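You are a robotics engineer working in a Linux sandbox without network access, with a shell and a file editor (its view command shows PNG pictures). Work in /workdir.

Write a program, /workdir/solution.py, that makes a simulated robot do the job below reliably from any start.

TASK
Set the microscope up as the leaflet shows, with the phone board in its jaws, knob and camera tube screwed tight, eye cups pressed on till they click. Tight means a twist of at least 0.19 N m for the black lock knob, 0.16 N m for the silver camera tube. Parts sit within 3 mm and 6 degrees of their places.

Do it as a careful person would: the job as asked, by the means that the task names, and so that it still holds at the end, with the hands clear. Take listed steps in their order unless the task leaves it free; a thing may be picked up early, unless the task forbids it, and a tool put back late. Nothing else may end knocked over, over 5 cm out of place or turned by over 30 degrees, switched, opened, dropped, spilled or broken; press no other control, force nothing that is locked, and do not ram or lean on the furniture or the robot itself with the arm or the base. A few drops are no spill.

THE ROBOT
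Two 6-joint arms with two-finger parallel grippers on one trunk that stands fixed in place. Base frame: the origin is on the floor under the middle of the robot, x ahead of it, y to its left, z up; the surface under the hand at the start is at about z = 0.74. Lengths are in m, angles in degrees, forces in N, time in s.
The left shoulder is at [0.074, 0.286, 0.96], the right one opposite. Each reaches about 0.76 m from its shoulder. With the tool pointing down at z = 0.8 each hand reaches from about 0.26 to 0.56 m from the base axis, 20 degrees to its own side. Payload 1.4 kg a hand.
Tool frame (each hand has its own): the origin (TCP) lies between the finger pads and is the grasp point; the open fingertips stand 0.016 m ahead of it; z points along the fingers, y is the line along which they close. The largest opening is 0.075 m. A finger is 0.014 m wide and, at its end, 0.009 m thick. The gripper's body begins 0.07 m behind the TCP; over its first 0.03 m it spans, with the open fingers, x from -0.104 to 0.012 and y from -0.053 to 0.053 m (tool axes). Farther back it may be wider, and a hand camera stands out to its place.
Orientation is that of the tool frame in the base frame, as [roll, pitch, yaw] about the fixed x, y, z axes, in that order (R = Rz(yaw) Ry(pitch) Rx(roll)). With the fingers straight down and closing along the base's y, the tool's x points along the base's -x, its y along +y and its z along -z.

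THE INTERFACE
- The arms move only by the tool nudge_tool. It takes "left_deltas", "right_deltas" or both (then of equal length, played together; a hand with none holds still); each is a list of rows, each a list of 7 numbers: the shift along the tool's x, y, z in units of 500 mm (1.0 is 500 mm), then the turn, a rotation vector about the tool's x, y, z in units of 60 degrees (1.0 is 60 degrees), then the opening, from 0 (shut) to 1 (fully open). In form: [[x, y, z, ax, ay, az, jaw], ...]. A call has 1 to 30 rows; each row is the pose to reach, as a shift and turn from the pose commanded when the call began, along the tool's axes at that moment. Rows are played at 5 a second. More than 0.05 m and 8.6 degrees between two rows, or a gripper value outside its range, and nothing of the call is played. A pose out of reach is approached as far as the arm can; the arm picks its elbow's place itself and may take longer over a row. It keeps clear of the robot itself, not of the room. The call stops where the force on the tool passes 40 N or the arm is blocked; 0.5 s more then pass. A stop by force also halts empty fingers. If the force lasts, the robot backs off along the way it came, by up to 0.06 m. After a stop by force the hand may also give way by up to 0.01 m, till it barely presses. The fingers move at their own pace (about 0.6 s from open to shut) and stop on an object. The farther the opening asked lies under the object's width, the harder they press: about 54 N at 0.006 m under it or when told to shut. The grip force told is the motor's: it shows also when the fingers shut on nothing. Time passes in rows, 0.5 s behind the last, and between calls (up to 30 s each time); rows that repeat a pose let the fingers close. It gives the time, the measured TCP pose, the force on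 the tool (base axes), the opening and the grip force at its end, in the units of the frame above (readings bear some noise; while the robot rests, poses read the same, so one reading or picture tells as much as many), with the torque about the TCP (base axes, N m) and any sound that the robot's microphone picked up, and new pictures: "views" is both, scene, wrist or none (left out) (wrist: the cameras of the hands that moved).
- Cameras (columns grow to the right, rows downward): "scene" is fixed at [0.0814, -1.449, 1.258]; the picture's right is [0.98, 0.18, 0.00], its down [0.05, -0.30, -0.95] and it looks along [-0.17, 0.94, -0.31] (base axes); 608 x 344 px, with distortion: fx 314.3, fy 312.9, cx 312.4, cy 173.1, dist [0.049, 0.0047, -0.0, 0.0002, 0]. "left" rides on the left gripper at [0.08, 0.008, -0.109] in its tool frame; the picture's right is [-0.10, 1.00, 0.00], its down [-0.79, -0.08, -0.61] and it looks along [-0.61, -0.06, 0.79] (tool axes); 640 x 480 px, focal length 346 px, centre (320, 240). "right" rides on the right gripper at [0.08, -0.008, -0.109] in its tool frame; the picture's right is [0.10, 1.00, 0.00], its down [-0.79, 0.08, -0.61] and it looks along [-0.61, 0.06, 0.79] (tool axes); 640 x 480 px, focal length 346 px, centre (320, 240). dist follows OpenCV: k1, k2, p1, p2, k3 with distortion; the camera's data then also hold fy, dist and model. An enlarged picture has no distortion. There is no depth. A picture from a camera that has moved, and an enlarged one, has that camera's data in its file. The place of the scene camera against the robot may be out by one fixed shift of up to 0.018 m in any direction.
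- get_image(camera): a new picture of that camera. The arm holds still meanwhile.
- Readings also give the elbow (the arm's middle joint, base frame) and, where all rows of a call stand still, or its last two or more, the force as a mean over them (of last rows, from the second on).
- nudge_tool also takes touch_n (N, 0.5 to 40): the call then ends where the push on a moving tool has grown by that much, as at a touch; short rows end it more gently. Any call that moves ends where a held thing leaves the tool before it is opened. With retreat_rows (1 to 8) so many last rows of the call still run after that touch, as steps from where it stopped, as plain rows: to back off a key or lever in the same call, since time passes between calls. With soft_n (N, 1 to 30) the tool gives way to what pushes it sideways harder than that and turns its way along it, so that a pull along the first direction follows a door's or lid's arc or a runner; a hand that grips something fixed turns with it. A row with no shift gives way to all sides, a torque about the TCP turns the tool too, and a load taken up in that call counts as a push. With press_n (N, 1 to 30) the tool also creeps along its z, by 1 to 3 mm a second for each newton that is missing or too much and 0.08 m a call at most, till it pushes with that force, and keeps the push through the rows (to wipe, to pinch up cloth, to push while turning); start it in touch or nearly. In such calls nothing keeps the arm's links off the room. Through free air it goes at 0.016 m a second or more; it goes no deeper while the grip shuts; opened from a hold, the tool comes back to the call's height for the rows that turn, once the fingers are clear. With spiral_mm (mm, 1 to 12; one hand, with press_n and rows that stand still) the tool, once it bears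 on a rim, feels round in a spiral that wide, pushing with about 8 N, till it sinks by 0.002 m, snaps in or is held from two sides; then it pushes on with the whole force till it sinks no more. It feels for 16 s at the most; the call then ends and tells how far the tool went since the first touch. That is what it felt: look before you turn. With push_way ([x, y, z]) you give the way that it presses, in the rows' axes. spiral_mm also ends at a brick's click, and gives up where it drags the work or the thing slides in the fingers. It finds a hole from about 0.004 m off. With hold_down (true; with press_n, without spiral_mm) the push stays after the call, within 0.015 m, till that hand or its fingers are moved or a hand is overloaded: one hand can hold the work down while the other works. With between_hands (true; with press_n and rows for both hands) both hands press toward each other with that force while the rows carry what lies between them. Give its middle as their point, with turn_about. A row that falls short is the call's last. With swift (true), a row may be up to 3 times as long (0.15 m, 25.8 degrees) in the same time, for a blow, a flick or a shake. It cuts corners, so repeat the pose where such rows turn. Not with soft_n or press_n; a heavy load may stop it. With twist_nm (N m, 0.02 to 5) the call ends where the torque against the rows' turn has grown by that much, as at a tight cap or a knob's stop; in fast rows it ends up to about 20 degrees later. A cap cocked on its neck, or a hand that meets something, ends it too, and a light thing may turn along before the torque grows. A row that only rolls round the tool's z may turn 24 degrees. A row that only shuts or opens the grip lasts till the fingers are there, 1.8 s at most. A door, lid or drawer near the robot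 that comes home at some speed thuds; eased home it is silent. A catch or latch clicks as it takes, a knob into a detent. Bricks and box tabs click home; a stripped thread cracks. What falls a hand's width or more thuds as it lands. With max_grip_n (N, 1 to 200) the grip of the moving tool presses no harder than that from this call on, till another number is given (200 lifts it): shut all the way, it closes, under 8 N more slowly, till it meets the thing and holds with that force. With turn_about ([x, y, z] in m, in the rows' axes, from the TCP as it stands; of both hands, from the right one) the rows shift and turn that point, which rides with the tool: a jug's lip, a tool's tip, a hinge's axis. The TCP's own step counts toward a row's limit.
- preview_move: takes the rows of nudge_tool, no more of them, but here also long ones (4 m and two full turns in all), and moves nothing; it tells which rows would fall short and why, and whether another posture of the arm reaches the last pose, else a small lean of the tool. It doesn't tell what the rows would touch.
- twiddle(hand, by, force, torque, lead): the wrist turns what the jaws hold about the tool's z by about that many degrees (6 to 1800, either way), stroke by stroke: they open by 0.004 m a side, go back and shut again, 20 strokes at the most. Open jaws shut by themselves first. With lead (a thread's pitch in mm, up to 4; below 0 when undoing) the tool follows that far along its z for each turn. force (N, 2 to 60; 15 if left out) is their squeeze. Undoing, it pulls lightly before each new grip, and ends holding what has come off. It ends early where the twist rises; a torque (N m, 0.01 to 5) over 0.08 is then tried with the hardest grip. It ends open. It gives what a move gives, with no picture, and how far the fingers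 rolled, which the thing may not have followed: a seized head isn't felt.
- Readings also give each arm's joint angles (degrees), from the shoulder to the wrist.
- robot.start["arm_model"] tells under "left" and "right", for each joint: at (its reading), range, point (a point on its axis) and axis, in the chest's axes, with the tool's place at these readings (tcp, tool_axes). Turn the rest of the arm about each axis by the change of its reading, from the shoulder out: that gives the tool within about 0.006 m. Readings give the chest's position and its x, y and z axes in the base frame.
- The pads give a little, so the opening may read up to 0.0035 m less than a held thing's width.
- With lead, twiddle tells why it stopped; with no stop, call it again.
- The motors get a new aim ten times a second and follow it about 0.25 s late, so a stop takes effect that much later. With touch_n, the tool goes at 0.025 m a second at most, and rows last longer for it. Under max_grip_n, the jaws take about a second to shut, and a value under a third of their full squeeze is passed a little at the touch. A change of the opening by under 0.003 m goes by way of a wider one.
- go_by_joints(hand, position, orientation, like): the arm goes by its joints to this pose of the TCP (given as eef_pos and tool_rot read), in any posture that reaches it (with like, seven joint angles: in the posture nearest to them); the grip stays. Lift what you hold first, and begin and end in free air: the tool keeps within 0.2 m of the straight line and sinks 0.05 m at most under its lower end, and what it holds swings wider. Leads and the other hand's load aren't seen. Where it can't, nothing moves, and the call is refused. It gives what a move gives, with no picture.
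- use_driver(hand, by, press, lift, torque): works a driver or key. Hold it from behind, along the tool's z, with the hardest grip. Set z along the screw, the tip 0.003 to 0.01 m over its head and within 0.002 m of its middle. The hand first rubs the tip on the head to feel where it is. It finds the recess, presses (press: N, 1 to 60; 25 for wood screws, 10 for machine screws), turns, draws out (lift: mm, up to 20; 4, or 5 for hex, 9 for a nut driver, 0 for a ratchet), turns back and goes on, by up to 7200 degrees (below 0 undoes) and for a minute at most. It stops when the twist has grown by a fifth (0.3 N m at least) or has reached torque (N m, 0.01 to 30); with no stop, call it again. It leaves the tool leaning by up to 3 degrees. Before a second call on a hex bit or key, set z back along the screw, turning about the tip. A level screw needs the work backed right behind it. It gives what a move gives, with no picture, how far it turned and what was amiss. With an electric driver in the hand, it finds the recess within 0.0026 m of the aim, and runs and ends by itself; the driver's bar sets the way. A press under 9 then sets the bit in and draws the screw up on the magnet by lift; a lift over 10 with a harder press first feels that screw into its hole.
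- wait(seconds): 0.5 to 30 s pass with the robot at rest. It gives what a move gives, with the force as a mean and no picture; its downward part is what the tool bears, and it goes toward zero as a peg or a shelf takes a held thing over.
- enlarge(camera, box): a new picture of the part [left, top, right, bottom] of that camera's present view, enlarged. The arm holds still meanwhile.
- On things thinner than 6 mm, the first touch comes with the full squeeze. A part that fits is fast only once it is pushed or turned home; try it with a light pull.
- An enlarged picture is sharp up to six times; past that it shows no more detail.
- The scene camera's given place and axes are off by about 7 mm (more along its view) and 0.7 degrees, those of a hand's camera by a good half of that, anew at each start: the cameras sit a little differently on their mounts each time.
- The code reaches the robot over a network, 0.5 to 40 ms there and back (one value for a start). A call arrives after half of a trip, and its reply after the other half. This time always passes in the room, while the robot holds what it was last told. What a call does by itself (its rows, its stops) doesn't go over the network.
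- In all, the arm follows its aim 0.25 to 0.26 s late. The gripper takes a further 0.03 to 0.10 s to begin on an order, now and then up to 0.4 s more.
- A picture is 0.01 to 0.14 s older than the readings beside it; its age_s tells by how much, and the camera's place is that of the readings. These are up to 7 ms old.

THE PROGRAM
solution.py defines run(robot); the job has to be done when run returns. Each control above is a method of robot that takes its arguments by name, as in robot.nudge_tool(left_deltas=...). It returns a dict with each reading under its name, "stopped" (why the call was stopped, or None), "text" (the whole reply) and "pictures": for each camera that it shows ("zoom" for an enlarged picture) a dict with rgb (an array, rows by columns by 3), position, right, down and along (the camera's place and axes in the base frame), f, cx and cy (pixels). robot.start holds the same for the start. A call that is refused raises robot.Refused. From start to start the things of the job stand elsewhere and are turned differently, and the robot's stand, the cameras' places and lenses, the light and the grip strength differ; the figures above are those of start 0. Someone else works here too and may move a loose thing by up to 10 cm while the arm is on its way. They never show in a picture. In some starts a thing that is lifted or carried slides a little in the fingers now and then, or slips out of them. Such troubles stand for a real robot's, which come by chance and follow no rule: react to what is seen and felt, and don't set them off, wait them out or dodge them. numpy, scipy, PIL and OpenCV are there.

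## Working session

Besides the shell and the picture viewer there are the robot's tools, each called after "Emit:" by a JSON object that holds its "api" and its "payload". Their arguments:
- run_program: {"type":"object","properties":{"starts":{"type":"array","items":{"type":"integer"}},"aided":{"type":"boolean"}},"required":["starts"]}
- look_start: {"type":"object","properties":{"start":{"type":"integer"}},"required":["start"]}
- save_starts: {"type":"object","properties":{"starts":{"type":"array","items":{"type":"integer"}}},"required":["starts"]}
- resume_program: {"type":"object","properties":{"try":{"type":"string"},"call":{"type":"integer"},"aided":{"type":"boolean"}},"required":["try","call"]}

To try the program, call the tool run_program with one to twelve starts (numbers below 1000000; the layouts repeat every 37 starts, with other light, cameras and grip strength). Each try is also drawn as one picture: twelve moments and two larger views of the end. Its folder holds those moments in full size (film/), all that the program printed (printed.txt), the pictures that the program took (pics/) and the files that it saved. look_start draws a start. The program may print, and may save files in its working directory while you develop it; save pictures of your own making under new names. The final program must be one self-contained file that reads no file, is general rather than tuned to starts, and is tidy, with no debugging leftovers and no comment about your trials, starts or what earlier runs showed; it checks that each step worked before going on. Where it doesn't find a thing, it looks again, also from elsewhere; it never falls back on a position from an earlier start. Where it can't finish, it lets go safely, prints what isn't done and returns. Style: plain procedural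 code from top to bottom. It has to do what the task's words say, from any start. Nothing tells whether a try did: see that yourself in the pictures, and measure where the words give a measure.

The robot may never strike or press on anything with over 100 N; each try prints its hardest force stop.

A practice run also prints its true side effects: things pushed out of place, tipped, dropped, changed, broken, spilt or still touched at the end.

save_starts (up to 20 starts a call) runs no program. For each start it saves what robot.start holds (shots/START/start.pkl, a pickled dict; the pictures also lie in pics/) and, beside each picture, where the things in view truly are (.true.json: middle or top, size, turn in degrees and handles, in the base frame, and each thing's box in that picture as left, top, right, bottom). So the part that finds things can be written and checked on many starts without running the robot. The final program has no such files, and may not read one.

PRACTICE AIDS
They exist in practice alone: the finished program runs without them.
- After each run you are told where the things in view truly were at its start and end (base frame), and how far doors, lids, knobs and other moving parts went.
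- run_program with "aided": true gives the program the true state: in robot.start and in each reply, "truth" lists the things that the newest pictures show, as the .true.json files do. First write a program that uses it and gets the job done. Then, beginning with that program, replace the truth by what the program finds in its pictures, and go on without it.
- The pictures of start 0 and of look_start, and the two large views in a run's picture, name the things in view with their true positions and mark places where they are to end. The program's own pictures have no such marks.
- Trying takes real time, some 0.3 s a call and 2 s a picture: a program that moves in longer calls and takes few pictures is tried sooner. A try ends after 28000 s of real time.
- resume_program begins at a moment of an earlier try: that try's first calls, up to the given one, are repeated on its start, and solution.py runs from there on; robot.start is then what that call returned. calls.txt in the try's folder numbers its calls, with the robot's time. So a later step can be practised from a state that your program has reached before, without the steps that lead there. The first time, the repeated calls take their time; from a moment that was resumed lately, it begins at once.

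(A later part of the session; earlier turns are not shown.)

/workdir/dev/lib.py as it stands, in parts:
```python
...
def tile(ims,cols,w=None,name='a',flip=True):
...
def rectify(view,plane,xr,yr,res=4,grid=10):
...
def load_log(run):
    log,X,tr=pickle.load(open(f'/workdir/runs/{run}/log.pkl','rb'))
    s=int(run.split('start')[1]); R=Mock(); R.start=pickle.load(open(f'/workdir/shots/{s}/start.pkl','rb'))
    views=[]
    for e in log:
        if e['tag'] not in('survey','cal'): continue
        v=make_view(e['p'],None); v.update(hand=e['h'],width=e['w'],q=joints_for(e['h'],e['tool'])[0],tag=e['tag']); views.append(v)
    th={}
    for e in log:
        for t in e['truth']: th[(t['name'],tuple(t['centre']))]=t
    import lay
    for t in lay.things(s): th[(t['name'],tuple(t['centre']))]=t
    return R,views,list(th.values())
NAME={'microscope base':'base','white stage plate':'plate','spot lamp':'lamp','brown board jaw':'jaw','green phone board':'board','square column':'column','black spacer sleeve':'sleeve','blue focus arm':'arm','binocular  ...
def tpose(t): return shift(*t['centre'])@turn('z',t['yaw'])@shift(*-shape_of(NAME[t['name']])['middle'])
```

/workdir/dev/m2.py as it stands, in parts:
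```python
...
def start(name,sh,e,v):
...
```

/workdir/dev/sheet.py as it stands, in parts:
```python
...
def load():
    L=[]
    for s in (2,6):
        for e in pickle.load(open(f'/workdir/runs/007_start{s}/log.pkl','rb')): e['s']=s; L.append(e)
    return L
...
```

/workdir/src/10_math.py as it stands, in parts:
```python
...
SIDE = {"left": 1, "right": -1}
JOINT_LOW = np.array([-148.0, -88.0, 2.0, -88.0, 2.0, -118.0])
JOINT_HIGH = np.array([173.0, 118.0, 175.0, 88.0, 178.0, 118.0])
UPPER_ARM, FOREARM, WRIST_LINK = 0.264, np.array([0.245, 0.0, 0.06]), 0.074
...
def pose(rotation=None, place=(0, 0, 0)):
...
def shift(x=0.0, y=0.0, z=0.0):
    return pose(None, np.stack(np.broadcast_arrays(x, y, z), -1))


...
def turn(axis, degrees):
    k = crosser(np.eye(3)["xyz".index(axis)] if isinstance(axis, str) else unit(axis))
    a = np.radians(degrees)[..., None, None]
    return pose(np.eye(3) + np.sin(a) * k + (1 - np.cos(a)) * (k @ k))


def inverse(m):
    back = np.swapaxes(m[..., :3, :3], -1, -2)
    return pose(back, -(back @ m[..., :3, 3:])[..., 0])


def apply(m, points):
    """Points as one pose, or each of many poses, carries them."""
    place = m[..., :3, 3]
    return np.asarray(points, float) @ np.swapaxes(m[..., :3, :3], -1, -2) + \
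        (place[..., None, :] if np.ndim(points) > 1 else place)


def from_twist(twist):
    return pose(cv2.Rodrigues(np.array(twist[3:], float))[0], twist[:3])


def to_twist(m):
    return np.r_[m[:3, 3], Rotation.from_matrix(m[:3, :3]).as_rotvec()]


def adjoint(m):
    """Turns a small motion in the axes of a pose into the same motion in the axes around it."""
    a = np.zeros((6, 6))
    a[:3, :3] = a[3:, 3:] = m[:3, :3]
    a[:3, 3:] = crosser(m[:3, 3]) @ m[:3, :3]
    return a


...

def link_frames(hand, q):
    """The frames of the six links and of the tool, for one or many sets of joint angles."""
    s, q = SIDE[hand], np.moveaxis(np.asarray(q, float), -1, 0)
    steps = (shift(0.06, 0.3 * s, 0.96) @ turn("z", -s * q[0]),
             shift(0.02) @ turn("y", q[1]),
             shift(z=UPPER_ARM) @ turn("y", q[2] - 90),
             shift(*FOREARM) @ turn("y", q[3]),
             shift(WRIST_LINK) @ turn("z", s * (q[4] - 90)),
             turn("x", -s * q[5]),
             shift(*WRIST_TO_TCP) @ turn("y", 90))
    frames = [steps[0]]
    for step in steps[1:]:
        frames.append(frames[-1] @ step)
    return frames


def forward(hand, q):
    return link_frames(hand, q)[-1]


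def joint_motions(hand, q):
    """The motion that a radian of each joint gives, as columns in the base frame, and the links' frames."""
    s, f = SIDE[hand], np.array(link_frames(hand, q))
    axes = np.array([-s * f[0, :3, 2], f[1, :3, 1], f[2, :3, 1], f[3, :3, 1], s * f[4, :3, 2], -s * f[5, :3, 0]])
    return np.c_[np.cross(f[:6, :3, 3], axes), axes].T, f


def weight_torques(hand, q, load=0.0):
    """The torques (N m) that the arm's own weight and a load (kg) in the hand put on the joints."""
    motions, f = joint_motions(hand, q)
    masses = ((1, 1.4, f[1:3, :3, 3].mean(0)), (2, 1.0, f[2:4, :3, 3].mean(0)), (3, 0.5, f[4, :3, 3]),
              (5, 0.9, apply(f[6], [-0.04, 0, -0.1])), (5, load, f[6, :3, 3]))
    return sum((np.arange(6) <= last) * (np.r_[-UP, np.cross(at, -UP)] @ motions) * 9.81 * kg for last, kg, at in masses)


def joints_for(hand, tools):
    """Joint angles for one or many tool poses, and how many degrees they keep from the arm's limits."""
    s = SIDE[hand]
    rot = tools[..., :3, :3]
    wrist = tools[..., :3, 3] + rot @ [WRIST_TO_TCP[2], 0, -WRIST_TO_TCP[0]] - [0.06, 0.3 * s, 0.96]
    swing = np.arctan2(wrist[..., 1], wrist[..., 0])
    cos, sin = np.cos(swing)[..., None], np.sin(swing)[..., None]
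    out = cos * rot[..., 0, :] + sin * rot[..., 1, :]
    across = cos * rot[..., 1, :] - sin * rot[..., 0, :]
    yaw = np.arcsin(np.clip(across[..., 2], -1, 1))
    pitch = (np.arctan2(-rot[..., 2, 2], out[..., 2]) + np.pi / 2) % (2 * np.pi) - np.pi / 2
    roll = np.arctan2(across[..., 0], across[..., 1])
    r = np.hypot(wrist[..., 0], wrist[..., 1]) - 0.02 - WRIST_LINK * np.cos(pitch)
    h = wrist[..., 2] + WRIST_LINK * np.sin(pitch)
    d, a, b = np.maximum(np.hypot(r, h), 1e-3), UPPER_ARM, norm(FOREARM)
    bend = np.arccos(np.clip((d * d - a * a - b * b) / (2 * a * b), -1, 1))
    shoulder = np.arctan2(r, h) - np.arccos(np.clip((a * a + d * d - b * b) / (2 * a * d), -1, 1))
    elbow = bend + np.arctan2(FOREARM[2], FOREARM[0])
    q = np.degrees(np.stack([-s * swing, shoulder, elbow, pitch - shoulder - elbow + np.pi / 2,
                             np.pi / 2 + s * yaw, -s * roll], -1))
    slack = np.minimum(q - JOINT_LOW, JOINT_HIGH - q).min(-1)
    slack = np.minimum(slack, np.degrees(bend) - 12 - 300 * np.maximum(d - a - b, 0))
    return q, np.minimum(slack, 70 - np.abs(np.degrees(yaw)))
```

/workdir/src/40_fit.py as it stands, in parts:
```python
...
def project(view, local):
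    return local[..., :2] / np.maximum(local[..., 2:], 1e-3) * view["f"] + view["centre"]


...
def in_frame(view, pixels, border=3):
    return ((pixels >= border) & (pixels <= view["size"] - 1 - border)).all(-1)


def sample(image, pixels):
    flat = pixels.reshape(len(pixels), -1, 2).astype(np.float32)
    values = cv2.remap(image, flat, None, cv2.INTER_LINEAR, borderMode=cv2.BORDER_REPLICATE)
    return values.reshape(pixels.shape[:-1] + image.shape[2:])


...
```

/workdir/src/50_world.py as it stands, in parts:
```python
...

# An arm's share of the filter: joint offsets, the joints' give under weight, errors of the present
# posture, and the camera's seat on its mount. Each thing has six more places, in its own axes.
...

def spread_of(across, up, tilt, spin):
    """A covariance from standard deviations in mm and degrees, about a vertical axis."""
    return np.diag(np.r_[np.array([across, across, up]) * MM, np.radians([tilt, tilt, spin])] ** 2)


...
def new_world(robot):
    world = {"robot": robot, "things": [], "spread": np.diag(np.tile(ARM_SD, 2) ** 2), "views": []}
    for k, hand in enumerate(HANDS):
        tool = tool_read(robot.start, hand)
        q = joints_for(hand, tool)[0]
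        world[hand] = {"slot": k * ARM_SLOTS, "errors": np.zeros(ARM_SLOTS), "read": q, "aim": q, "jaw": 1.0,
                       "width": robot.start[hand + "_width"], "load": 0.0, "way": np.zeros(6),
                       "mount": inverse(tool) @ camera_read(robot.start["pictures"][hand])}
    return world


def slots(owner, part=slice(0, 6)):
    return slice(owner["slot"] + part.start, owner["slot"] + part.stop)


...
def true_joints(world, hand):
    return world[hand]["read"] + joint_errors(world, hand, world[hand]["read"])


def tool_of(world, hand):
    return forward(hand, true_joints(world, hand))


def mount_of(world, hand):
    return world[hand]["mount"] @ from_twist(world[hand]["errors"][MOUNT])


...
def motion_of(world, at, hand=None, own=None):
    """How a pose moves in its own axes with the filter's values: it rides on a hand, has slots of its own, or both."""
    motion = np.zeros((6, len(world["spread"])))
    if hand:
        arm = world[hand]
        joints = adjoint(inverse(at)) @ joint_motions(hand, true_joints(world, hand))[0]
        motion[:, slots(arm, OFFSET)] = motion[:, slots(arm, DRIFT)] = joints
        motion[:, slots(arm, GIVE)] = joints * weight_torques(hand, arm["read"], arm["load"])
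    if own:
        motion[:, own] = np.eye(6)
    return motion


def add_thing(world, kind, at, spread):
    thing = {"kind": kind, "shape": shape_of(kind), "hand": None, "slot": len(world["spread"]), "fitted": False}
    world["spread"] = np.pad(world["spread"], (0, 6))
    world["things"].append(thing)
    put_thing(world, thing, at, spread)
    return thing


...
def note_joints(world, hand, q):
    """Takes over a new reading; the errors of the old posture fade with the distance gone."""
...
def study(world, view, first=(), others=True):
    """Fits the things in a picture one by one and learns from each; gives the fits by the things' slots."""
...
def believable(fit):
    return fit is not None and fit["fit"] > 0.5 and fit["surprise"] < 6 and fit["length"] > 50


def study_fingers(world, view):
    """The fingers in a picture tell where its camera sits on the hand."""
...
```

```bash
cd /workdir; cat > tmp/t.py <<'E'
import sys; sys.path.insert(0,'/workdir/dev')
from lib import *
from scipy.optimize import least_squares
# camera poses measured against truth-anchored things, then kinematic models compared in batch
data={}
for run in ('012_start2','012_start0','012_start5','012_start14'):
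    R,views,tr=load_log(run)
    import lib; lib.DRIFT_SD[:]=np.radians(.8)
    w=new_world(R)
    tb=tpose(tr[0]); b=add_thing(w,'base',tb,spread_of(.3,.05,.02,.3))
    for t in tr[1:]:
        if t['name'] in NAME and t['tilt']==0 and NAME[t['name']] not in('tray','lamp','plate','tube','column'): add_thing(w,NAME[t['name']],tpose(t),spread_of(.3,.1,.1,.3))
    for k in (1,2,3): study_fingers(w,views[k]); study_fingers(w,[v for v in views if v['hand']=='left'][k])
    for ps in range(2):
      out=[]
      for v in views[::-1]:
        note_joints(w,v['hand'],v['q']); f=study(w,v,[b],ps>0)
        M=motion_of(w,v['camera'],v['hand'],slots(w[v['hand']],MOUNT)); out.append((v['hand'],v['q'],v['camera'],M@w['spread']@M.T))
    data[run]=out[::-1],{h:mount_of(w,h) for h in HANDS}
pickle.dump(data,open('tmp/cams.pkl','wb'))
E
python tmp/t.py; cat > tmp/t2.py <<'E'
import sys; sys.path.insert(0,'/workdir/dev')
from lib import *
from scipy.optimize import least_squares
data=pickle.load(open('tmp/cams.pkl','rb'))
for model in ('off+give','+shift','+shift+tilt','+shift+lash','+shift+dir'):
  tot=0;n=0;PP=[];RR=[]
  for run,(out,X) in data.items():
    for h in HANDS:
        o=[e for e in out if e[0]==h]; Q=np.array([e[1] for e in o]); dirs=np.sign(np.diff(Q,axis=0,prepend=Q[:1]))
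        tau=[weight_torques(h,e[1]) for e in o]
        Ws=[]
        for e in o:
            J=adjoint(inverse(e[2]))@joint_motions(h,e[1])[0]; Ws.append(np.linalg.inv(np.linalg.cholesky(e[3]+J@J.T*np.radians(.1)**2)))
        sd=np.r_[[2.]*6,1e-6,.15,.15,.6,.6,.6,[5 if 'shift' in model else 1e-6]*3,[.5 if 'tilt' in model else 1e-6]*2,[.5 if 'lash' in model or 'dir' in model else 1e-6]*6,[.5]*3,[.2]*3]
        def res(p,raw=False):
            x=p*sd; r=[]
            for e,t,W,d in zip(o,tau,Ws,dirs):
                C=shift(.06,.3*SIDE[h],.96)
                M=mm(*x[12:15])@C@turn('x',x[15])@turn('y',x[16])@inverse(C)@forward(h,e[1]+x[:6]+x[6:12]*t+x[17:23]*(np.tanh(t/.1) if 'lash' in model else d))@X[h]@from_twist(np.r_[x[23:26]*MM,np.radians(x[26:29])])
                r.append(W@to_twist(inverse(M)@e[2]))
            return np.r_[np.ravel(r),p]
        s=least_squares(res,np.zeros(len(sd))); tot+=2*s.cost;n+=6*len(o); PP.append(s.x*sd)
  print(model,round(tot),n)
  if model in('+shift+lash','+shift+dir','+shift+tilt'): print(np.array(PP)[:,7:23].round(2))
E
python tmp/t2.py
```

```text
off+give 2612 426
+shift 1385 426
+shift+tilt 665 426
[[ 0.06  0.02  0.68  1.13  0.   -2.85  1.53  1.69  0.22 -0.8   0.   -0.   -0.   -0.   -0.    0.  ]
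 [ 0.03  0.08  0.47  1.01  0.   10.   -6.12 -8.51 -0.28 -0.68  0.   -0.   -0.   -0.   -0.   -0.  ]
 [ 0.08  0.07  0.44  1.    0.01  1.62  2.14 -0.87  0.15 -0.74  0.   -0.   -0.   -0.   -0.   -0.  ]
 [ 0.05  0.03  0.81  1.22  0.   -5.44  1.61  4.44  0.08 -1.15 -0.   -0.   -0.   -0.   -0.   -0.  ]
 [ 0.    0.07  0.78  1.19 -0.03  7.12  6.11 -4.3   0.28 -0.98  0.    0.    0.    0.   -0.   -0.  ]
 [ 0.02  0.07  0.77  1.26  0.01 -5.46 -0.12  3.88 -0.02 -1.13 -0.    0.    0.   -0.   -0.   -0.  ]
 [ 0.13  0.05  1.01  0.55 -0.   -9.95 -0.92  4.15  0.53 -0.54 -0.   -0.    0.    0.   -0.   -0.  ]
 [ 0.01  0.07  0.77  1.19 -0.   -1.52  0.16  2.14 -0.08 -1.57 -0.    0.   -0.   -0.   -0.    0.  ]]
+shift+lash 1299 426
[[  0.11  -0.06   0.21  -0.41   0.01  -2.92   0.89   1.72   0.    -0.    -0.    -0.07   0.04   0.15   0.25   0.05]
 [  0.01   0.05  -0.6   -0.76   0.     9.44  -4.97  -6.91  -0.    -0.    -0.     0.04  -0.12   0.34   0.35   0.02]
 [  0.1    0.03   0.08  -0.87   0.01   0.76   1.13   0.2   -0.     0.    -0.    -0.06   0.02   0.13   0.37   0.05]
 [  0.02  -0.03   0.52  -0.99   0.01  -6.17   1.75   7.    -0.    -0.    -0.    -0.     0.07   0.12   0.29   0.05]
 [  0.06   0.05   0.27  -0.89  -0.03   6.56   4.94  -4.28   0.    -0.    -0.    -0.01  -0.05   0.12   0.49  -0.2 ]
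 [ -0.01   0.03   0.68  -0.91   0.01  -5.83   0.62   6.15   0.    -0.    -0.    -0.     0.06   0.06   0.3    0.09]
 [  0.12   0.01   0.56   0.01   0.   -10.57  -1.52   6.34  -0.     0.    -0.    -0.09   0.08   0.23   0.15   0.02]
 [ -0.05  -0.02   0.6   -1.25   0.01  -1.97   1.17   5.76   0.    -0.     0.     0.02   0.08   0.12   0.24   0.08]]
+shift+dir 1254 426
[[  0.18  -0.05   0.66   0.27   0.02  -2.34   0.74   0.65  -0.    -0.     0.1   -0.21   0.05  -0.01  -0.05  -0.  ]
 [ -0.01   0.08   0.53   0.98   0.     9.3   -5.06  -6.89  -0.    -0.    -0.01   0.05   0.03   0.01   0.07  -0.  ]
 [  0.19   0.05   0.22   0.08   0.06   1.88   1.14  -1.12  -0.    -0.     0.15  -0.34  -0.11   0.    -0.11   0.03]
 [  0.02  -0.01   0.94   0.48   0.01  -6.02   1.58   7.     0.    -0.     0.04  -0.01  -0.02   0.03   0.09  -0.09]
 [  0.11   0.08   0.7    0.59   0.01   7.14   4.74  -5.76   0.    -0.     0.14  -0.24  -0.05   0.16  -0.12   0.02]
 [  0.01   0.04   0.89   0.54   0.01  -5.8    0.29   5.92   0.    -0.    -0.04  -0.07  -0.04   0.03   0.03  -0.06]
 [  0.19   0.04   0.8   -0.01   0.   -10.14  -1.85   3.33   0.     0.    -0.52   0.11   0.72  -0.57  -0.19  -0.41]
 [ -0.03   0.     0.99  -0.11   0.01  -2.28   1.05   5.49  -0.    -0.    -0.08  -0.09   0.01   0.     0.03   0.07]]
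```

```bash
cd /workdir; cat > tmp/t2.py <<'E'
import sys; sys.path.insert(0,'/workdir/dev')
from lib import *
data=pickle.load(open('tmp/cams.pkl','rb'))
arms=[]
for run,(out,X) in data.items():
    for h in HANDS:
        o=[e for e in out if e[0]==h]; F={}; y=[]; 
        Q=np.array([e[1] for e in o]); dirs=np.sign(np.diff(Q,axis=0,prepend=Q[:1]))
        q0=np.zeros(6)
        for it in range(3):
            A=[];r=[]
            for e in o:
                M=forward(h,e[1]+q0)@X[h]; A.append(adjoint(inverse(M))@joint_motions(h,e[1]+q0)[0]); r.append(to_twist(inverse(M)@e[2]))
            W=np.tile([1,1,1,.3,.3,.3],len(o)); q0+=np.degrees(np.linalg.lstsq(np.vstack(A)*W[:,None],np.ravel(r)*W,rcond=None)[0])
        for e,d in zip(o,dirs):
            q=e[1]; M=forward(h,q+q0)@X[h]; Ai=adjoint(inverse(M)); Jm,fr=joint_motions(h,q+q0); J=Ai@Jm*np.pi/180; t=weight_torques(h,q)
            W=np.linalg.inv(np.linalg.cholesky(e[3]+J@J.T*.1**2)); y.append(W@(to_twist(inverse(M)@e[2])+J@q0))
            B=Ai@adjoint(shift(.06,.3*SIDE[h],.96)); r=np.radians(q-[0,0,90,0,90,0])
            f=dict(off=J*2,give=J*t*[0,.15,.15,.7,.7,.7],mount=np.diag([.0005]*3+[.004]*3),shift=B[:,:3]*.005,tilt=B[:,3:5]*.015,lash=J*np.tanh(t/.1)*.4,dir=J*d*.2,
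               scale=J*r*1.,sin=np.c_[J*np.sin(r),J*np.cos(r)]*1.,sin2=np.c_[J*np.sin(2*r),J*np.cos(2*r)]*.5,
               links=np.stack([(Ai@adjoint(fr[k]))[:,a] for k,a in((0,0),(1,2),(2,0),(2,2),(3,0),(4,0),(2,1))],1)*.003,
               skew=np.stack([(Ai@adjoint(fr[k]))[:,a] for k,a in((0,3),(1,3),(1,5),(2,3),(2,5),(3,3),(4,4))],1)*.01,
               tcpshift=Ai[:,:3]*.005, worldrot=(Ai@adjoint(pose(None,fr[6][:3,3])))[:,3:]*.01)
            for k,v in f.items(): F.setdefault(k,[]).append(W@v)
        arms.append(({k:np.vstack(v) for k,v in F.items()},np.ravel(y)))
def ev(keys,show=None):
    tot=0;c=0
    for F,y in arms:
        A=np.hstack([F[k] for k in keys]); H=A.T@A+np.eye(A.shape[1]); x=np.linalg.solve(H,A.T@y); chi=y@y-x@H@x; tot+=chi+np.linalg.slogdet(H)[1]; c+=chi
        if show: print(x[-F[keys[-1]].shape[1]:].round(2))
    return round(tot),round(c)
keys=['off','give','mount']; print(ev(keys))
for step in range(4):
    sc={k:ev(keys+[k]) for k in arms[0][0] if k not in keys}; print(sc); keys.append(min(sc,key=sc.get))
    if step<2: print(keys); ev(keys,1)
E
python tmp/t2.py
```

```text
(3083, 2606)
{'shift': (1934, 1368), 'tilt': (2401, 1859), 'lash': (3016, 2499), 'dir': (2933, 2341), 'scale': (2711, 2100), 'sin': (2489, 1837), 'sin2': (2418, 1759), 'links': (2863, 2297), 'skew': (2876, 2295), 'tcpshift': (1934, 1368), 'worldrot': (2608, 2062)}
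['off', 'give', 'mount', 'shift']
[-0.58  0.17  0.29]
[ 1.9  -1.01 -1.4 ]
[0.18 0.25 0.01]
[-1.23  0.34  1.38]
[ 1.39  0.99 -1.01]
[-1.16  0.12  1.2 ]
[-2.12 -0.31  1.08]
[-0.39  0.23  1.16]
{'tilt': (1249, 620), 'lash': (1890, 1283), 'dir': (1935, 1256), 'scale': (1945, 1252), 'sin': (1919, 1188), 'sin2': (1892, 1154), 'links': (1859, 1219), 'skew': (1869, 1202), 'tcpshift': (1937, 1355), 'worldrot': (1435, 805)}
['off', 'give', 'mount', 'shift', 'tilt']
[ 0.26 -0.97]
[-0.31 -0.83]
[ 0.18 -0.9 ]
[ 0.12 -1.39]
[ 0.31 -1.21]
[-0.01 -1.37]
[ 0.63 -0.76]
[-0.08 -1.9 ]
{'lash': (1222, 552), 'dir': (1233, 493), 'scale': (1256, 501), 'sin': (1259, 466), 'sin2': (1258, 459), 'links': (1224, 522), 'skew': (1290, 561), 'tcpshift': (1254, 608), 'worldrot': (1184, 502)}
{'lash': (1162, 439), 'dir': (1185, 395), 'scale': (1220, 414), 'sin': (1233, 391), 'sin2': (1234, 385), 'links': (1195, 449), 'skew': (1223, 447), 'tcpshift': (1191, 492)}
```

```bash
cd /workdir; python - <<'E'
s=open('/workdir/src/10_math.py').read()
a=s.index('    slack = np.minimum(q - JOINT_LOW')
s=s[:a]+'''    return q


def slack_of(q):
    """How many degrees joint angles keep from the arm's limits and from its stretched postures."""
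    return np.minimum(q - JOINT_LOW, JOINT_HIGH - q).min(-1)
'''
s=s.replace('"""Joint angles for one or many tool poses, and how many degrees they keep from the arm\'s limits."""','"""Joint angles for one or many tool poses; a pose out of reach gives a straight elbow."""')
s=s.replace('''[-148.0, -88.0, 2.0, -88.0, 2.0, -118.0]''','[-100.0, -88.0, 26.0, -89.0, 20.0, -119.0]').replace('[173.0, 118.0, 175.0, 88.0, 178.0, 118.0]','[100.0, 118.0, 175.0, 89.0, 160.0, 119.0]')
s=s.replace('''    q = np.degrees(np.stack([-s * swing, shoulder, elbow, pitch - shoulder - elbow + np.pi / 2,
                             np.pi / 2 + s * yaw, -s * roll], -1))
    return q
''','''    return np.degrees(np.stack([-s * swing, shoulder, elbow, pitch - shoulder - elbow + np.pi / 2,
                                np.pi / 2 + s * yaw, -s * roll], -1))
''')
open('/workdir/src/10_math.py','w').write(s)
s=open('/workdir/src/50_world.py').read()
a=s.index("# An arm's share"); b=s.index('def spread_of')
s=s[:a]+'''# An arm's share of the filter: joint offsets, the joints' give under weight, errors of the present posture,
# the camera's seat on its mount and the arm's seat on the trunk. Each thing has six slots, in its own axes.
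OFFSET, GIVE, DRIFT, MOUNT, SEAT = (slice(k, k + 6) for k in range(0, 30, 6))
ARM_SLOTS = 30
DRIFT_SD = np.radians([0.2, 0.2, 0.2, 0.25, 0.3, 0.4])
ARM_MEAN = np.radians(np.r_[np.zeros(6), 0, 0.05, 0.06, 0.7, 1.1, 1.0, np.zeros(12), 0, 0, 0, 0, -1, 0])
ARM_SD = np.r_[np.radians([2.2] * 6), np.radians([1e-3, 0.06, 0.06, 0.25, 0.3, 0.3]), DRIFT_SD,
               0.0023, 0.0023, 0.005, np.radians([0.3] * 3), 0.006, 0.005, 0.005, np.radians([0.3, 0.5, 1e-3])]


'''+s[b:]
s=s.replace('q = joints_for(hand, tool)[0]','q = joints_for(hand, tool)').replace('"errors": np.zeros(ARM_SLOTS)','"errors": ARM_MEAN.copy()')
s=s.replace('''def tool_of(world, hand):
    return forward(hand, true_joints(world, hand))
''','''def seat_of(world, hand):
    """The small motion that takes the arm from where it is built to where it truly is."""
    return shoulder_of(hand) @ from_twist(world[hand]["errors"][SEAT]) @ inverse(shoulder_of(hand))


def tool_of(world, hand):
    return seat_of(world, hand) @ forward(hand, true_joints(world, hand))
''')
s=s.replace('''adjoint(inverse(at)) @ joint_motions(hand, true_joints(world, hand))[0]
''','''adjoint(inverse(at) @ seat_of(world, hand)) @ joint_motions(hand, true_joints(world, hand))[0]
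        motion[:, slots(arm, SEAT)] = adjoint(inverse(at) @ shoulder_of(hand))
''')
open('/workdir/src/50_world.py','w').write(s)
s=open('/workdir/src/10_math.py').read()
s=s.replace('def link_frames','def shoulder_of(hand):\n    return shift(0.06, 0.3 * SIDE[hand], 0.96)\n\n\ndef link_frames').replace('steps = (shift(0.06, 0.3 * s, 0.96) @','steps = (shoulder_of(hand) @').replace('- [0.06, 0.3 * s, 0.96]','- shoulder_of(hand)[:3, 3]')
open('/workdir/src/10_math.py','w').write(s)
E
sed -i "s/joints_for(e\['h'\],e\['tool'\])\[0\]/joints_for(e['h'],e['tool'])/" dev/lib.py
sed -i 's/joints_for(\([^()]*\))\[1\]/slack_of(joints_for(\1))/g' dev/survey0.py
python - <<'E'
import pickle
d=pickle.load(open('/workdir/shots/0/start.pkl','rb'))
print([j['range'] for j in d['arm_model']['right']['joints']] if 'joints' in d['arm_model']['right'] else d['arm_model']['right'])
E
cat > tmp/t.py <<'E'
import sys; sys.path.insert(0,'/workdir/dev')
from lib import *
for run in ('012_start2','012_start0','012_start5','012_start14'):
  R,views,tr=load_log(run)
  for mode in ('true','free'):
    w=new_world(R); t0=time.time()
    tb=tpose(tr[0]); b=add_thing(w,'base',tb,spread_of(20,.05,.02,3) if mode=='free' else spread_of(.3,.05,.02,.3))
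    for t in tr[1:]:
        if t['name'] in NAME and t['tilt']==0 and NAME[t['name']] not in('tray','lamp','plate','tube','column'): add_thing(w,NAME[t['name']],tpose(t),spread_of(10 if mode=='free' else .3,.3,.2,2))
    for ps in range(2):
      S=[];Dr=[]
      if ps!=1:
        for k in (1,2,3): study_fingers(w,views[k]); study_fingers(w,[v for v in views if v['hand']=='left'][k])
      for v in views[::-1]:
        note_joints(w,v['hand'],v['q']); f=study(w,v,[b],ps>0); S+=[x['surprise'] for x in f.values() if believable(x)]; Dr.append(w[v['hand']]['errors'][DRIFT].copy())
    print(run,mode,'surprise',np.sqrt(np.mean(np.square(S))).round(2),'drift',np.degrees(np.std(Dr,0)).round(2),'base',to_twist(inverse(tb)@b['at'])[[0,1,5]]*[1e3,1e3,57],np.sqrt(np.diag(w['spread'])[60:66])[[0,1,5]]*[1e3,1e3,57])
    if mode=='free': pickle.dump((w['left'],w['right']),open(f'tmp/cal_{run}.pkl','wb'))
    else: pickle.dump([v['camera'] for v in views],open(f'tmp/cams_{run}.pkl','wb'))
E
python tmp/t.py
```

```text
{'at': [-0.2, -51.09, 0.0, 163.47, 27.3, 89.89, -15.13], 'range': [[-148.0, 173.0], [-88.0, 118.0], [0.0, 0.0], [2.0, 175.0], [-88.0, 88.0], [2.0, 178.0], [-118.0, 118.0]], 'point': [[0.06, -0.3, -0.0409], [0.08, -0.3, 0.0], [0.08, -0.3, 0.0], [-0.1254, -0.2993, 0.1658], [0.124, -0.3002, 0.128], [0.202, -0.3005, 0.0971], [0.1947, -0.3004, 0.0446]], 'axis': [[0.0, 0.0, 1.0], [0.0035, 1.0, 0.0], [0.0, 0.0, 0.0], [0.0035, 1.0, 0.0], [0.0035, 1.0, 0.0], [-0.7625, 0.0027, -0.6469], [0.647, -0.0003, -0.7625]], 'slides': [False, False, False, False, False, False, False], 'tcp': [0.247, -0.3118, -0.0827], 'tool_axes': [[-0.7367, -0.2584, -0.6249], [-0.1969, 0.966, -0.1674], [0.647, -0.0003, -0.7625]]}
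012_start2 true surprise 1.43 drift [0.09 0.05 0.05 0.09 0.15 0.11] base [-0.26   -0.8019 -0.2272] [0.1403 0.1277 0.0348]
012_start2 free surprise 1.29 drift [0.1  0.06 0.04 0.08 0.16 0.13] base [-0.1224 -1.6183 -0.8647] [2.159  2.2961 0.3037]
012_start0 true surprise 1.17 drift [0.08 0.05 0.04 0.09 0.13 0.16] base [-0.2144  0.1181  0.0473] [0.1065 0.1073 0.0332]
012_start0 free surprise 1.18 drift [0.11 0.06 0.04 0.06 0.14 0.12] base [-1.1531 -0.5762  0.3111] [2.2006 2.2247 0.318 ]
012_start5 true surprise 1.32 drift [0.09 0.05 0.06 0.1  0.15 0.11] base [ 0.2885 -0.5356 -0.2593] [0.1129 0.1288 0.0321]
012_start5 free surprise 1.21 drift [0.1  0.06 0.07 0.09 0.15 0.11] base [0.6716 3.5183 0.2495] [2.3517 2.193  0.296 ]
012_start14 true surprise 1.29 drift [0.09 0.05 0.05 0.08 0.12 0.09] base [-0.0072  0.2698 -0.163 ] [0.1421 0.1291 0.0362]
012_start14 free surprise 1.47 drift [0.1  0.04 0.04 0.07 0.13 0.12] base [ 0.3999  4.1776 -0.7741] [2.5192 2.3686 0.3242]
```

```bash
cd /workdir; sed -i 's/DRIFT_SD = np.radians(.*/DRIFT_SD = np.radians([0.15, 0.12, 0.12, 0.16, 0.22, 0.25])/' src/50_world.py; sed -i 's/26.0, -89.0, 20.0, -119.0/26.0, -88.0, 20.0, -118.0/; s/175.0, 89.0, 160.0, 119.0/175.0, 88.0, 160.0, 118.0/' src/10_math.py
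cat >> dev/lib.py <<'E'
def true_views(run):
    R,views,tr=load_log(run)
    for v,c in zip(views,pickle.load(open(f'/workdir/tmp/cams_{run}.pkl','rb'))): v['camera']=c
    return views,tr
def best_views(views,p,n=3):
    def sc(v):
        l=apply(inverse(v['camera']),p); px=project(v,l)
        return (l[2]<0)*99+(not(in_frame(v,px,25) and (px[1]<185 or (abs(px[0]-318)<65 and px[1]<330))))*9+l[2]
    return sorted(views,key=sc)[:n]
E
cat > tmp/t.py <<'E'
import sys; sys.path.insert(0,'/workdir/dev')
from lib import *
views,tr=true_views('012_start0')
T=shift(.32,.17,.761)@turn('z',-90)
a=[rectify(best_views(views,apply(T,[0,y,0]),1)[0],T,(-130,130),(-130,130),2,20) for y in (-.06,.07)]
L=pickle.load(open('runs/007_start2/log.pkl','rb'))
print(L[0].keys())
z=[e for e in L if 'board' in str(e.get('name',e.get('t',''))) and 'phone' in str(e.get('name',e.get('t','')))]
print(len(z),[k for k in z[0]])
b=[cv2.resize((255*(e['z']['rgb']/255.)**1.0).astype(np.uint8)[::-1,::-1,::-1],(520,390)) for e in z[:2]]
cv2.imwrite('tmp/a.png',np.vstack([np.hstack(a),np.hstack(b)]))
E
python tmp/t.py
```

```text
dict_keys(['h', 't', 'q', 'tool', 'p', 'z'])
2 ['h', 't', 'q', 'tool', 'p', 'z']
```

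View /workdir/tmp/a.png

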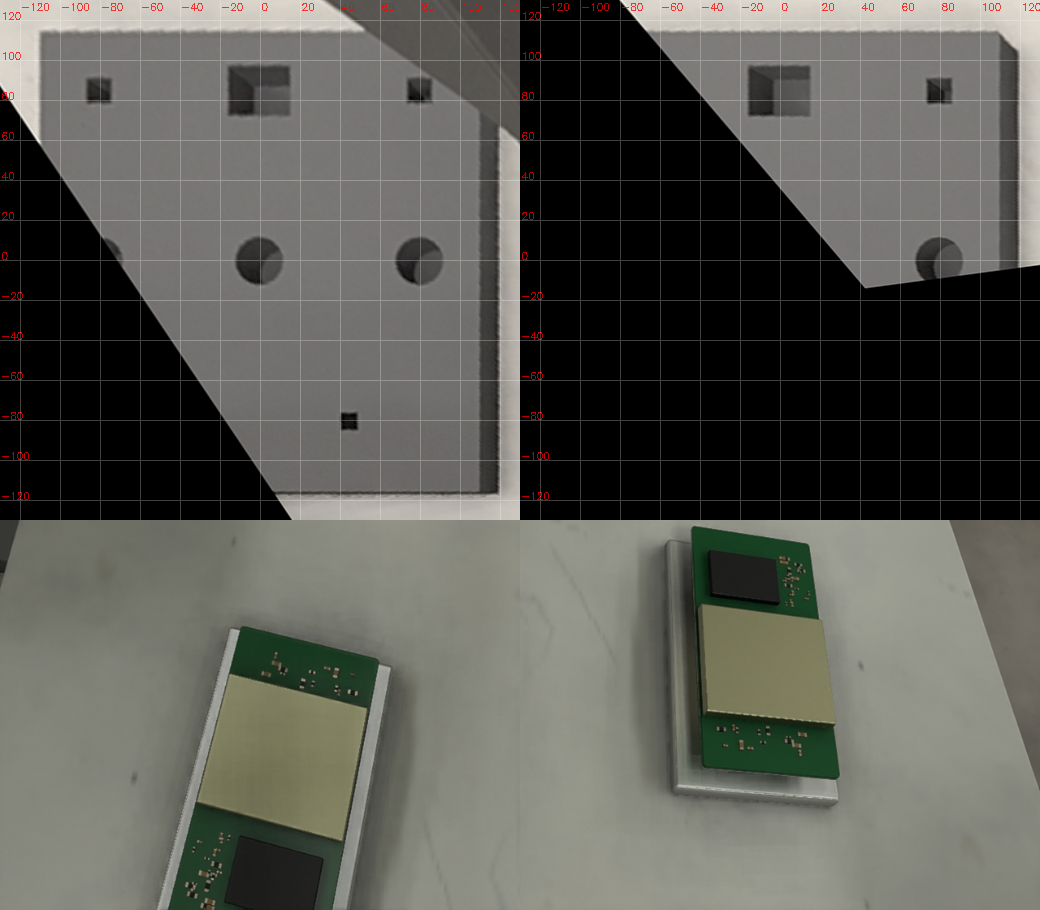

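```bash
cd /workdir; cat > tmp/t.py <<'E'
import sys; sys.path.insert(0,'/workdir/dev')
from lib import *
from scipy.optimize import minimize
out=[]
for run,x0,y0 in (('012_start0',.60,-.15),('012_start2',.65,0),('012_start5',.66,-.05),('012_start14',.64,-.15)):
    views,tr=true_views(run)
    vs=[v for v in views if v['tag']=='survey']
    vs=[vs[k] for k in (3,4,9,10)]
    G=[cv2.GaussianBlur(v['tones'][...,2].copy(),(0,0),3) for v in vs]
    U,V=np.meshgrid(np.arange(-.16,.16,.003),np.arange(.0,.14,.003)); P=np.stack([U,V,U*0],-1)
    F=lambda p:shift(p[0]/1e3,y0,.74)@turn('z',-90+p[1])@turn('x',p[2])
    def cost(p):
        A=[];M=[]
        for v,g in zip(vs,G):
            px=project(v,apply(inverse(v['camera'])@F(p),P.reshape(-1,3))); M.append(in_frame(v,px)&((px[:,1]<190)|((abs(px[:,0]-318)<70)&(px[:,1]<350)))); A.append(sample(g,px.reshape(*U.shape,2)).ravel())
        c=0
        for i in range(4):
            for j in range(i):
                m=M[i]&M[j]
                if m.sum()>300: c-=np.corrcoef(A[i][m],A[j][m])[0,1]
        return c
    best=min(((x0*1e3+dx,a,t) for dx in range(-40,41,10) for a in (-10,-5,0,5,10) for t in (50,60,70)),key=cost)
    r=minimize(cost,best,method='Nelder-Mead',options=dict(initial_simplex=np.array(best)+np.r_[[np.zeros(3)],np.diag([5,3,3])])); print(run,r.x,r.fun)
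    if len(out)<2:
        ims=np.array([rectify(v,F(r.x),(-260,260),(-20,400),1.5,20) for v in (vs[0],vs[2])]); out.append(ims.max(0))
cv2.imwrite('tmp/a.png',np.hstack(out))
for run in ('012_start5','012_start14'):
    for t in true_views(run)[1]:
        if t['name'] not in NAME: print(t)
E
python tmp/t.py
```

```text
012_start0 [600.4656   2.0014  64.3657] -5.784157142464506
012_start2 [644.4196   7.157   59.7422] -5.933780907470277
012_start5 [674.6987  -2.1091  69.9063] -5.799606108803622
012_start14 [642.7336  -0.0417  60.3525] -5.948796368038334
```

View /workdir/tmp/a.png

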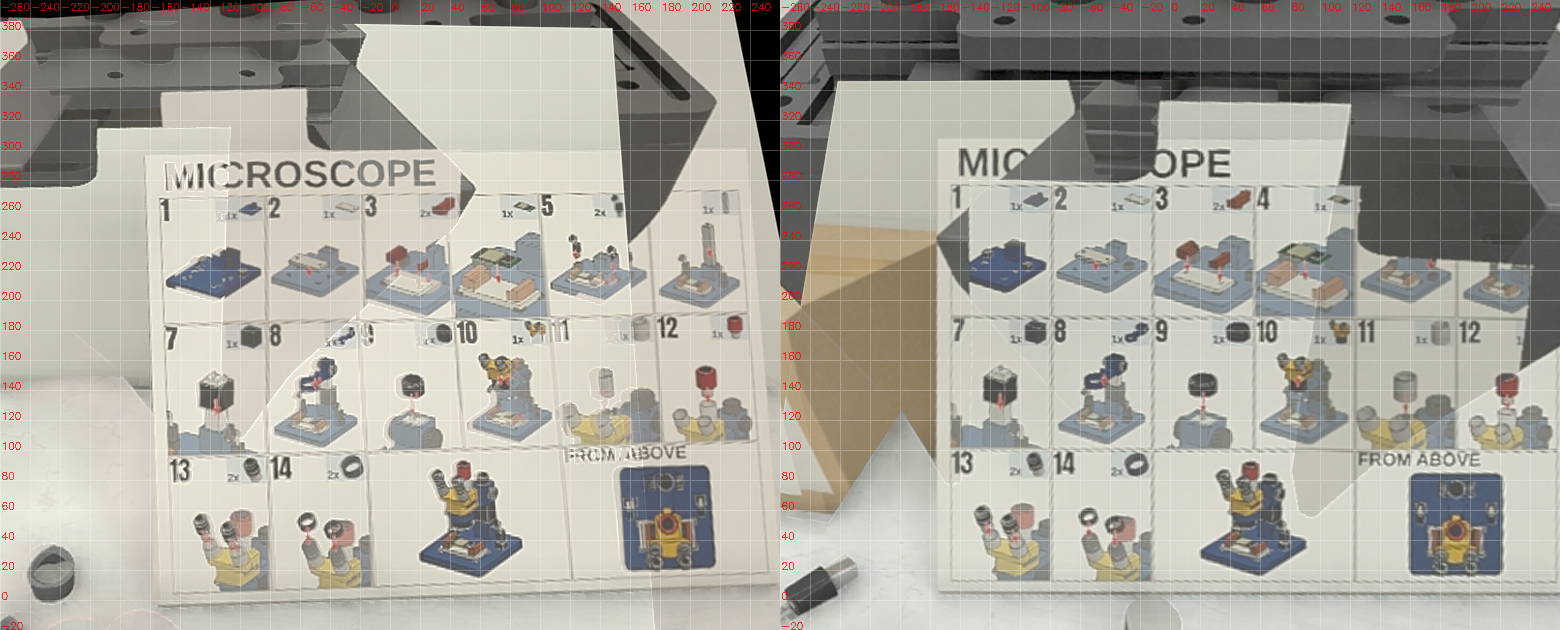

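```bash
cd /workdir; cat > tmp/t.py <<'E'
import sys; sys.path.insert(0,'/workdir/dev')
from lib import *
def crop(v,p,r):
    l=apply(inverse(v['camera']),p); px=project(v,l); h=r*346/l[2]
    M=np.array([[-h/160,0,px[0]+h],[0,-h/160,px[1]+h*.75]])
    return cv2.warpAffine((255*(v['rgb']/255.)**.6).astype(np.uint8)[:,:,::-1].copy(),M,(320,240),flags=cv2.INTER_CUBIC|cv2.WARP_INVERSE_MAP)
ims=[]
for run,p in (('012_start14',(.45,.48,.77)),('012_start2',(.46,.61,.77)),('012_start5',(.56,.55,.77))):
    views,tr=true_views(run); ims+=[crop(v,p,.12) for v in best_views(views,p,2)]
for run in ('012_start14','012_start5'):
    views,tr=true_views(run)
    for t in tr:
        if 'jaw' in t['name'] and t['tilt']: print(t); ims+=[crop(v,t['centre'],.04) for v in best_views(views,t['centre'],2)]
tile(ims,4,flip=False)
E
python tmp/t.py
```

```text
{'name': 'brown board jaw', 'centre': [0.223, 0.089, 0.75], 'size': [0.02, 0.046, 0.027], 'yaw': -60.0, 'tilt': 90, 'foot_top_z': [0.74, 0.76]}
{'name': 'brown board jaw', 'centre': [0.228, -0.005, 0.75], 'size': [0.02, 0.046, 0.027], 'yaw': -149.0, 'tilt': 90, 'foot_top_z': [0.74, 0.76]}
{'name': 'brown board jaw', 'centre': [0.561, 0.122, 0.75], 'size': [0.02, 0.046, 0.027], 'yaw': -117.0, 'tilt': 90, 'foot_top_z': [0.74, 0.76], 'box': [530, 272, 570, 298]}
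```

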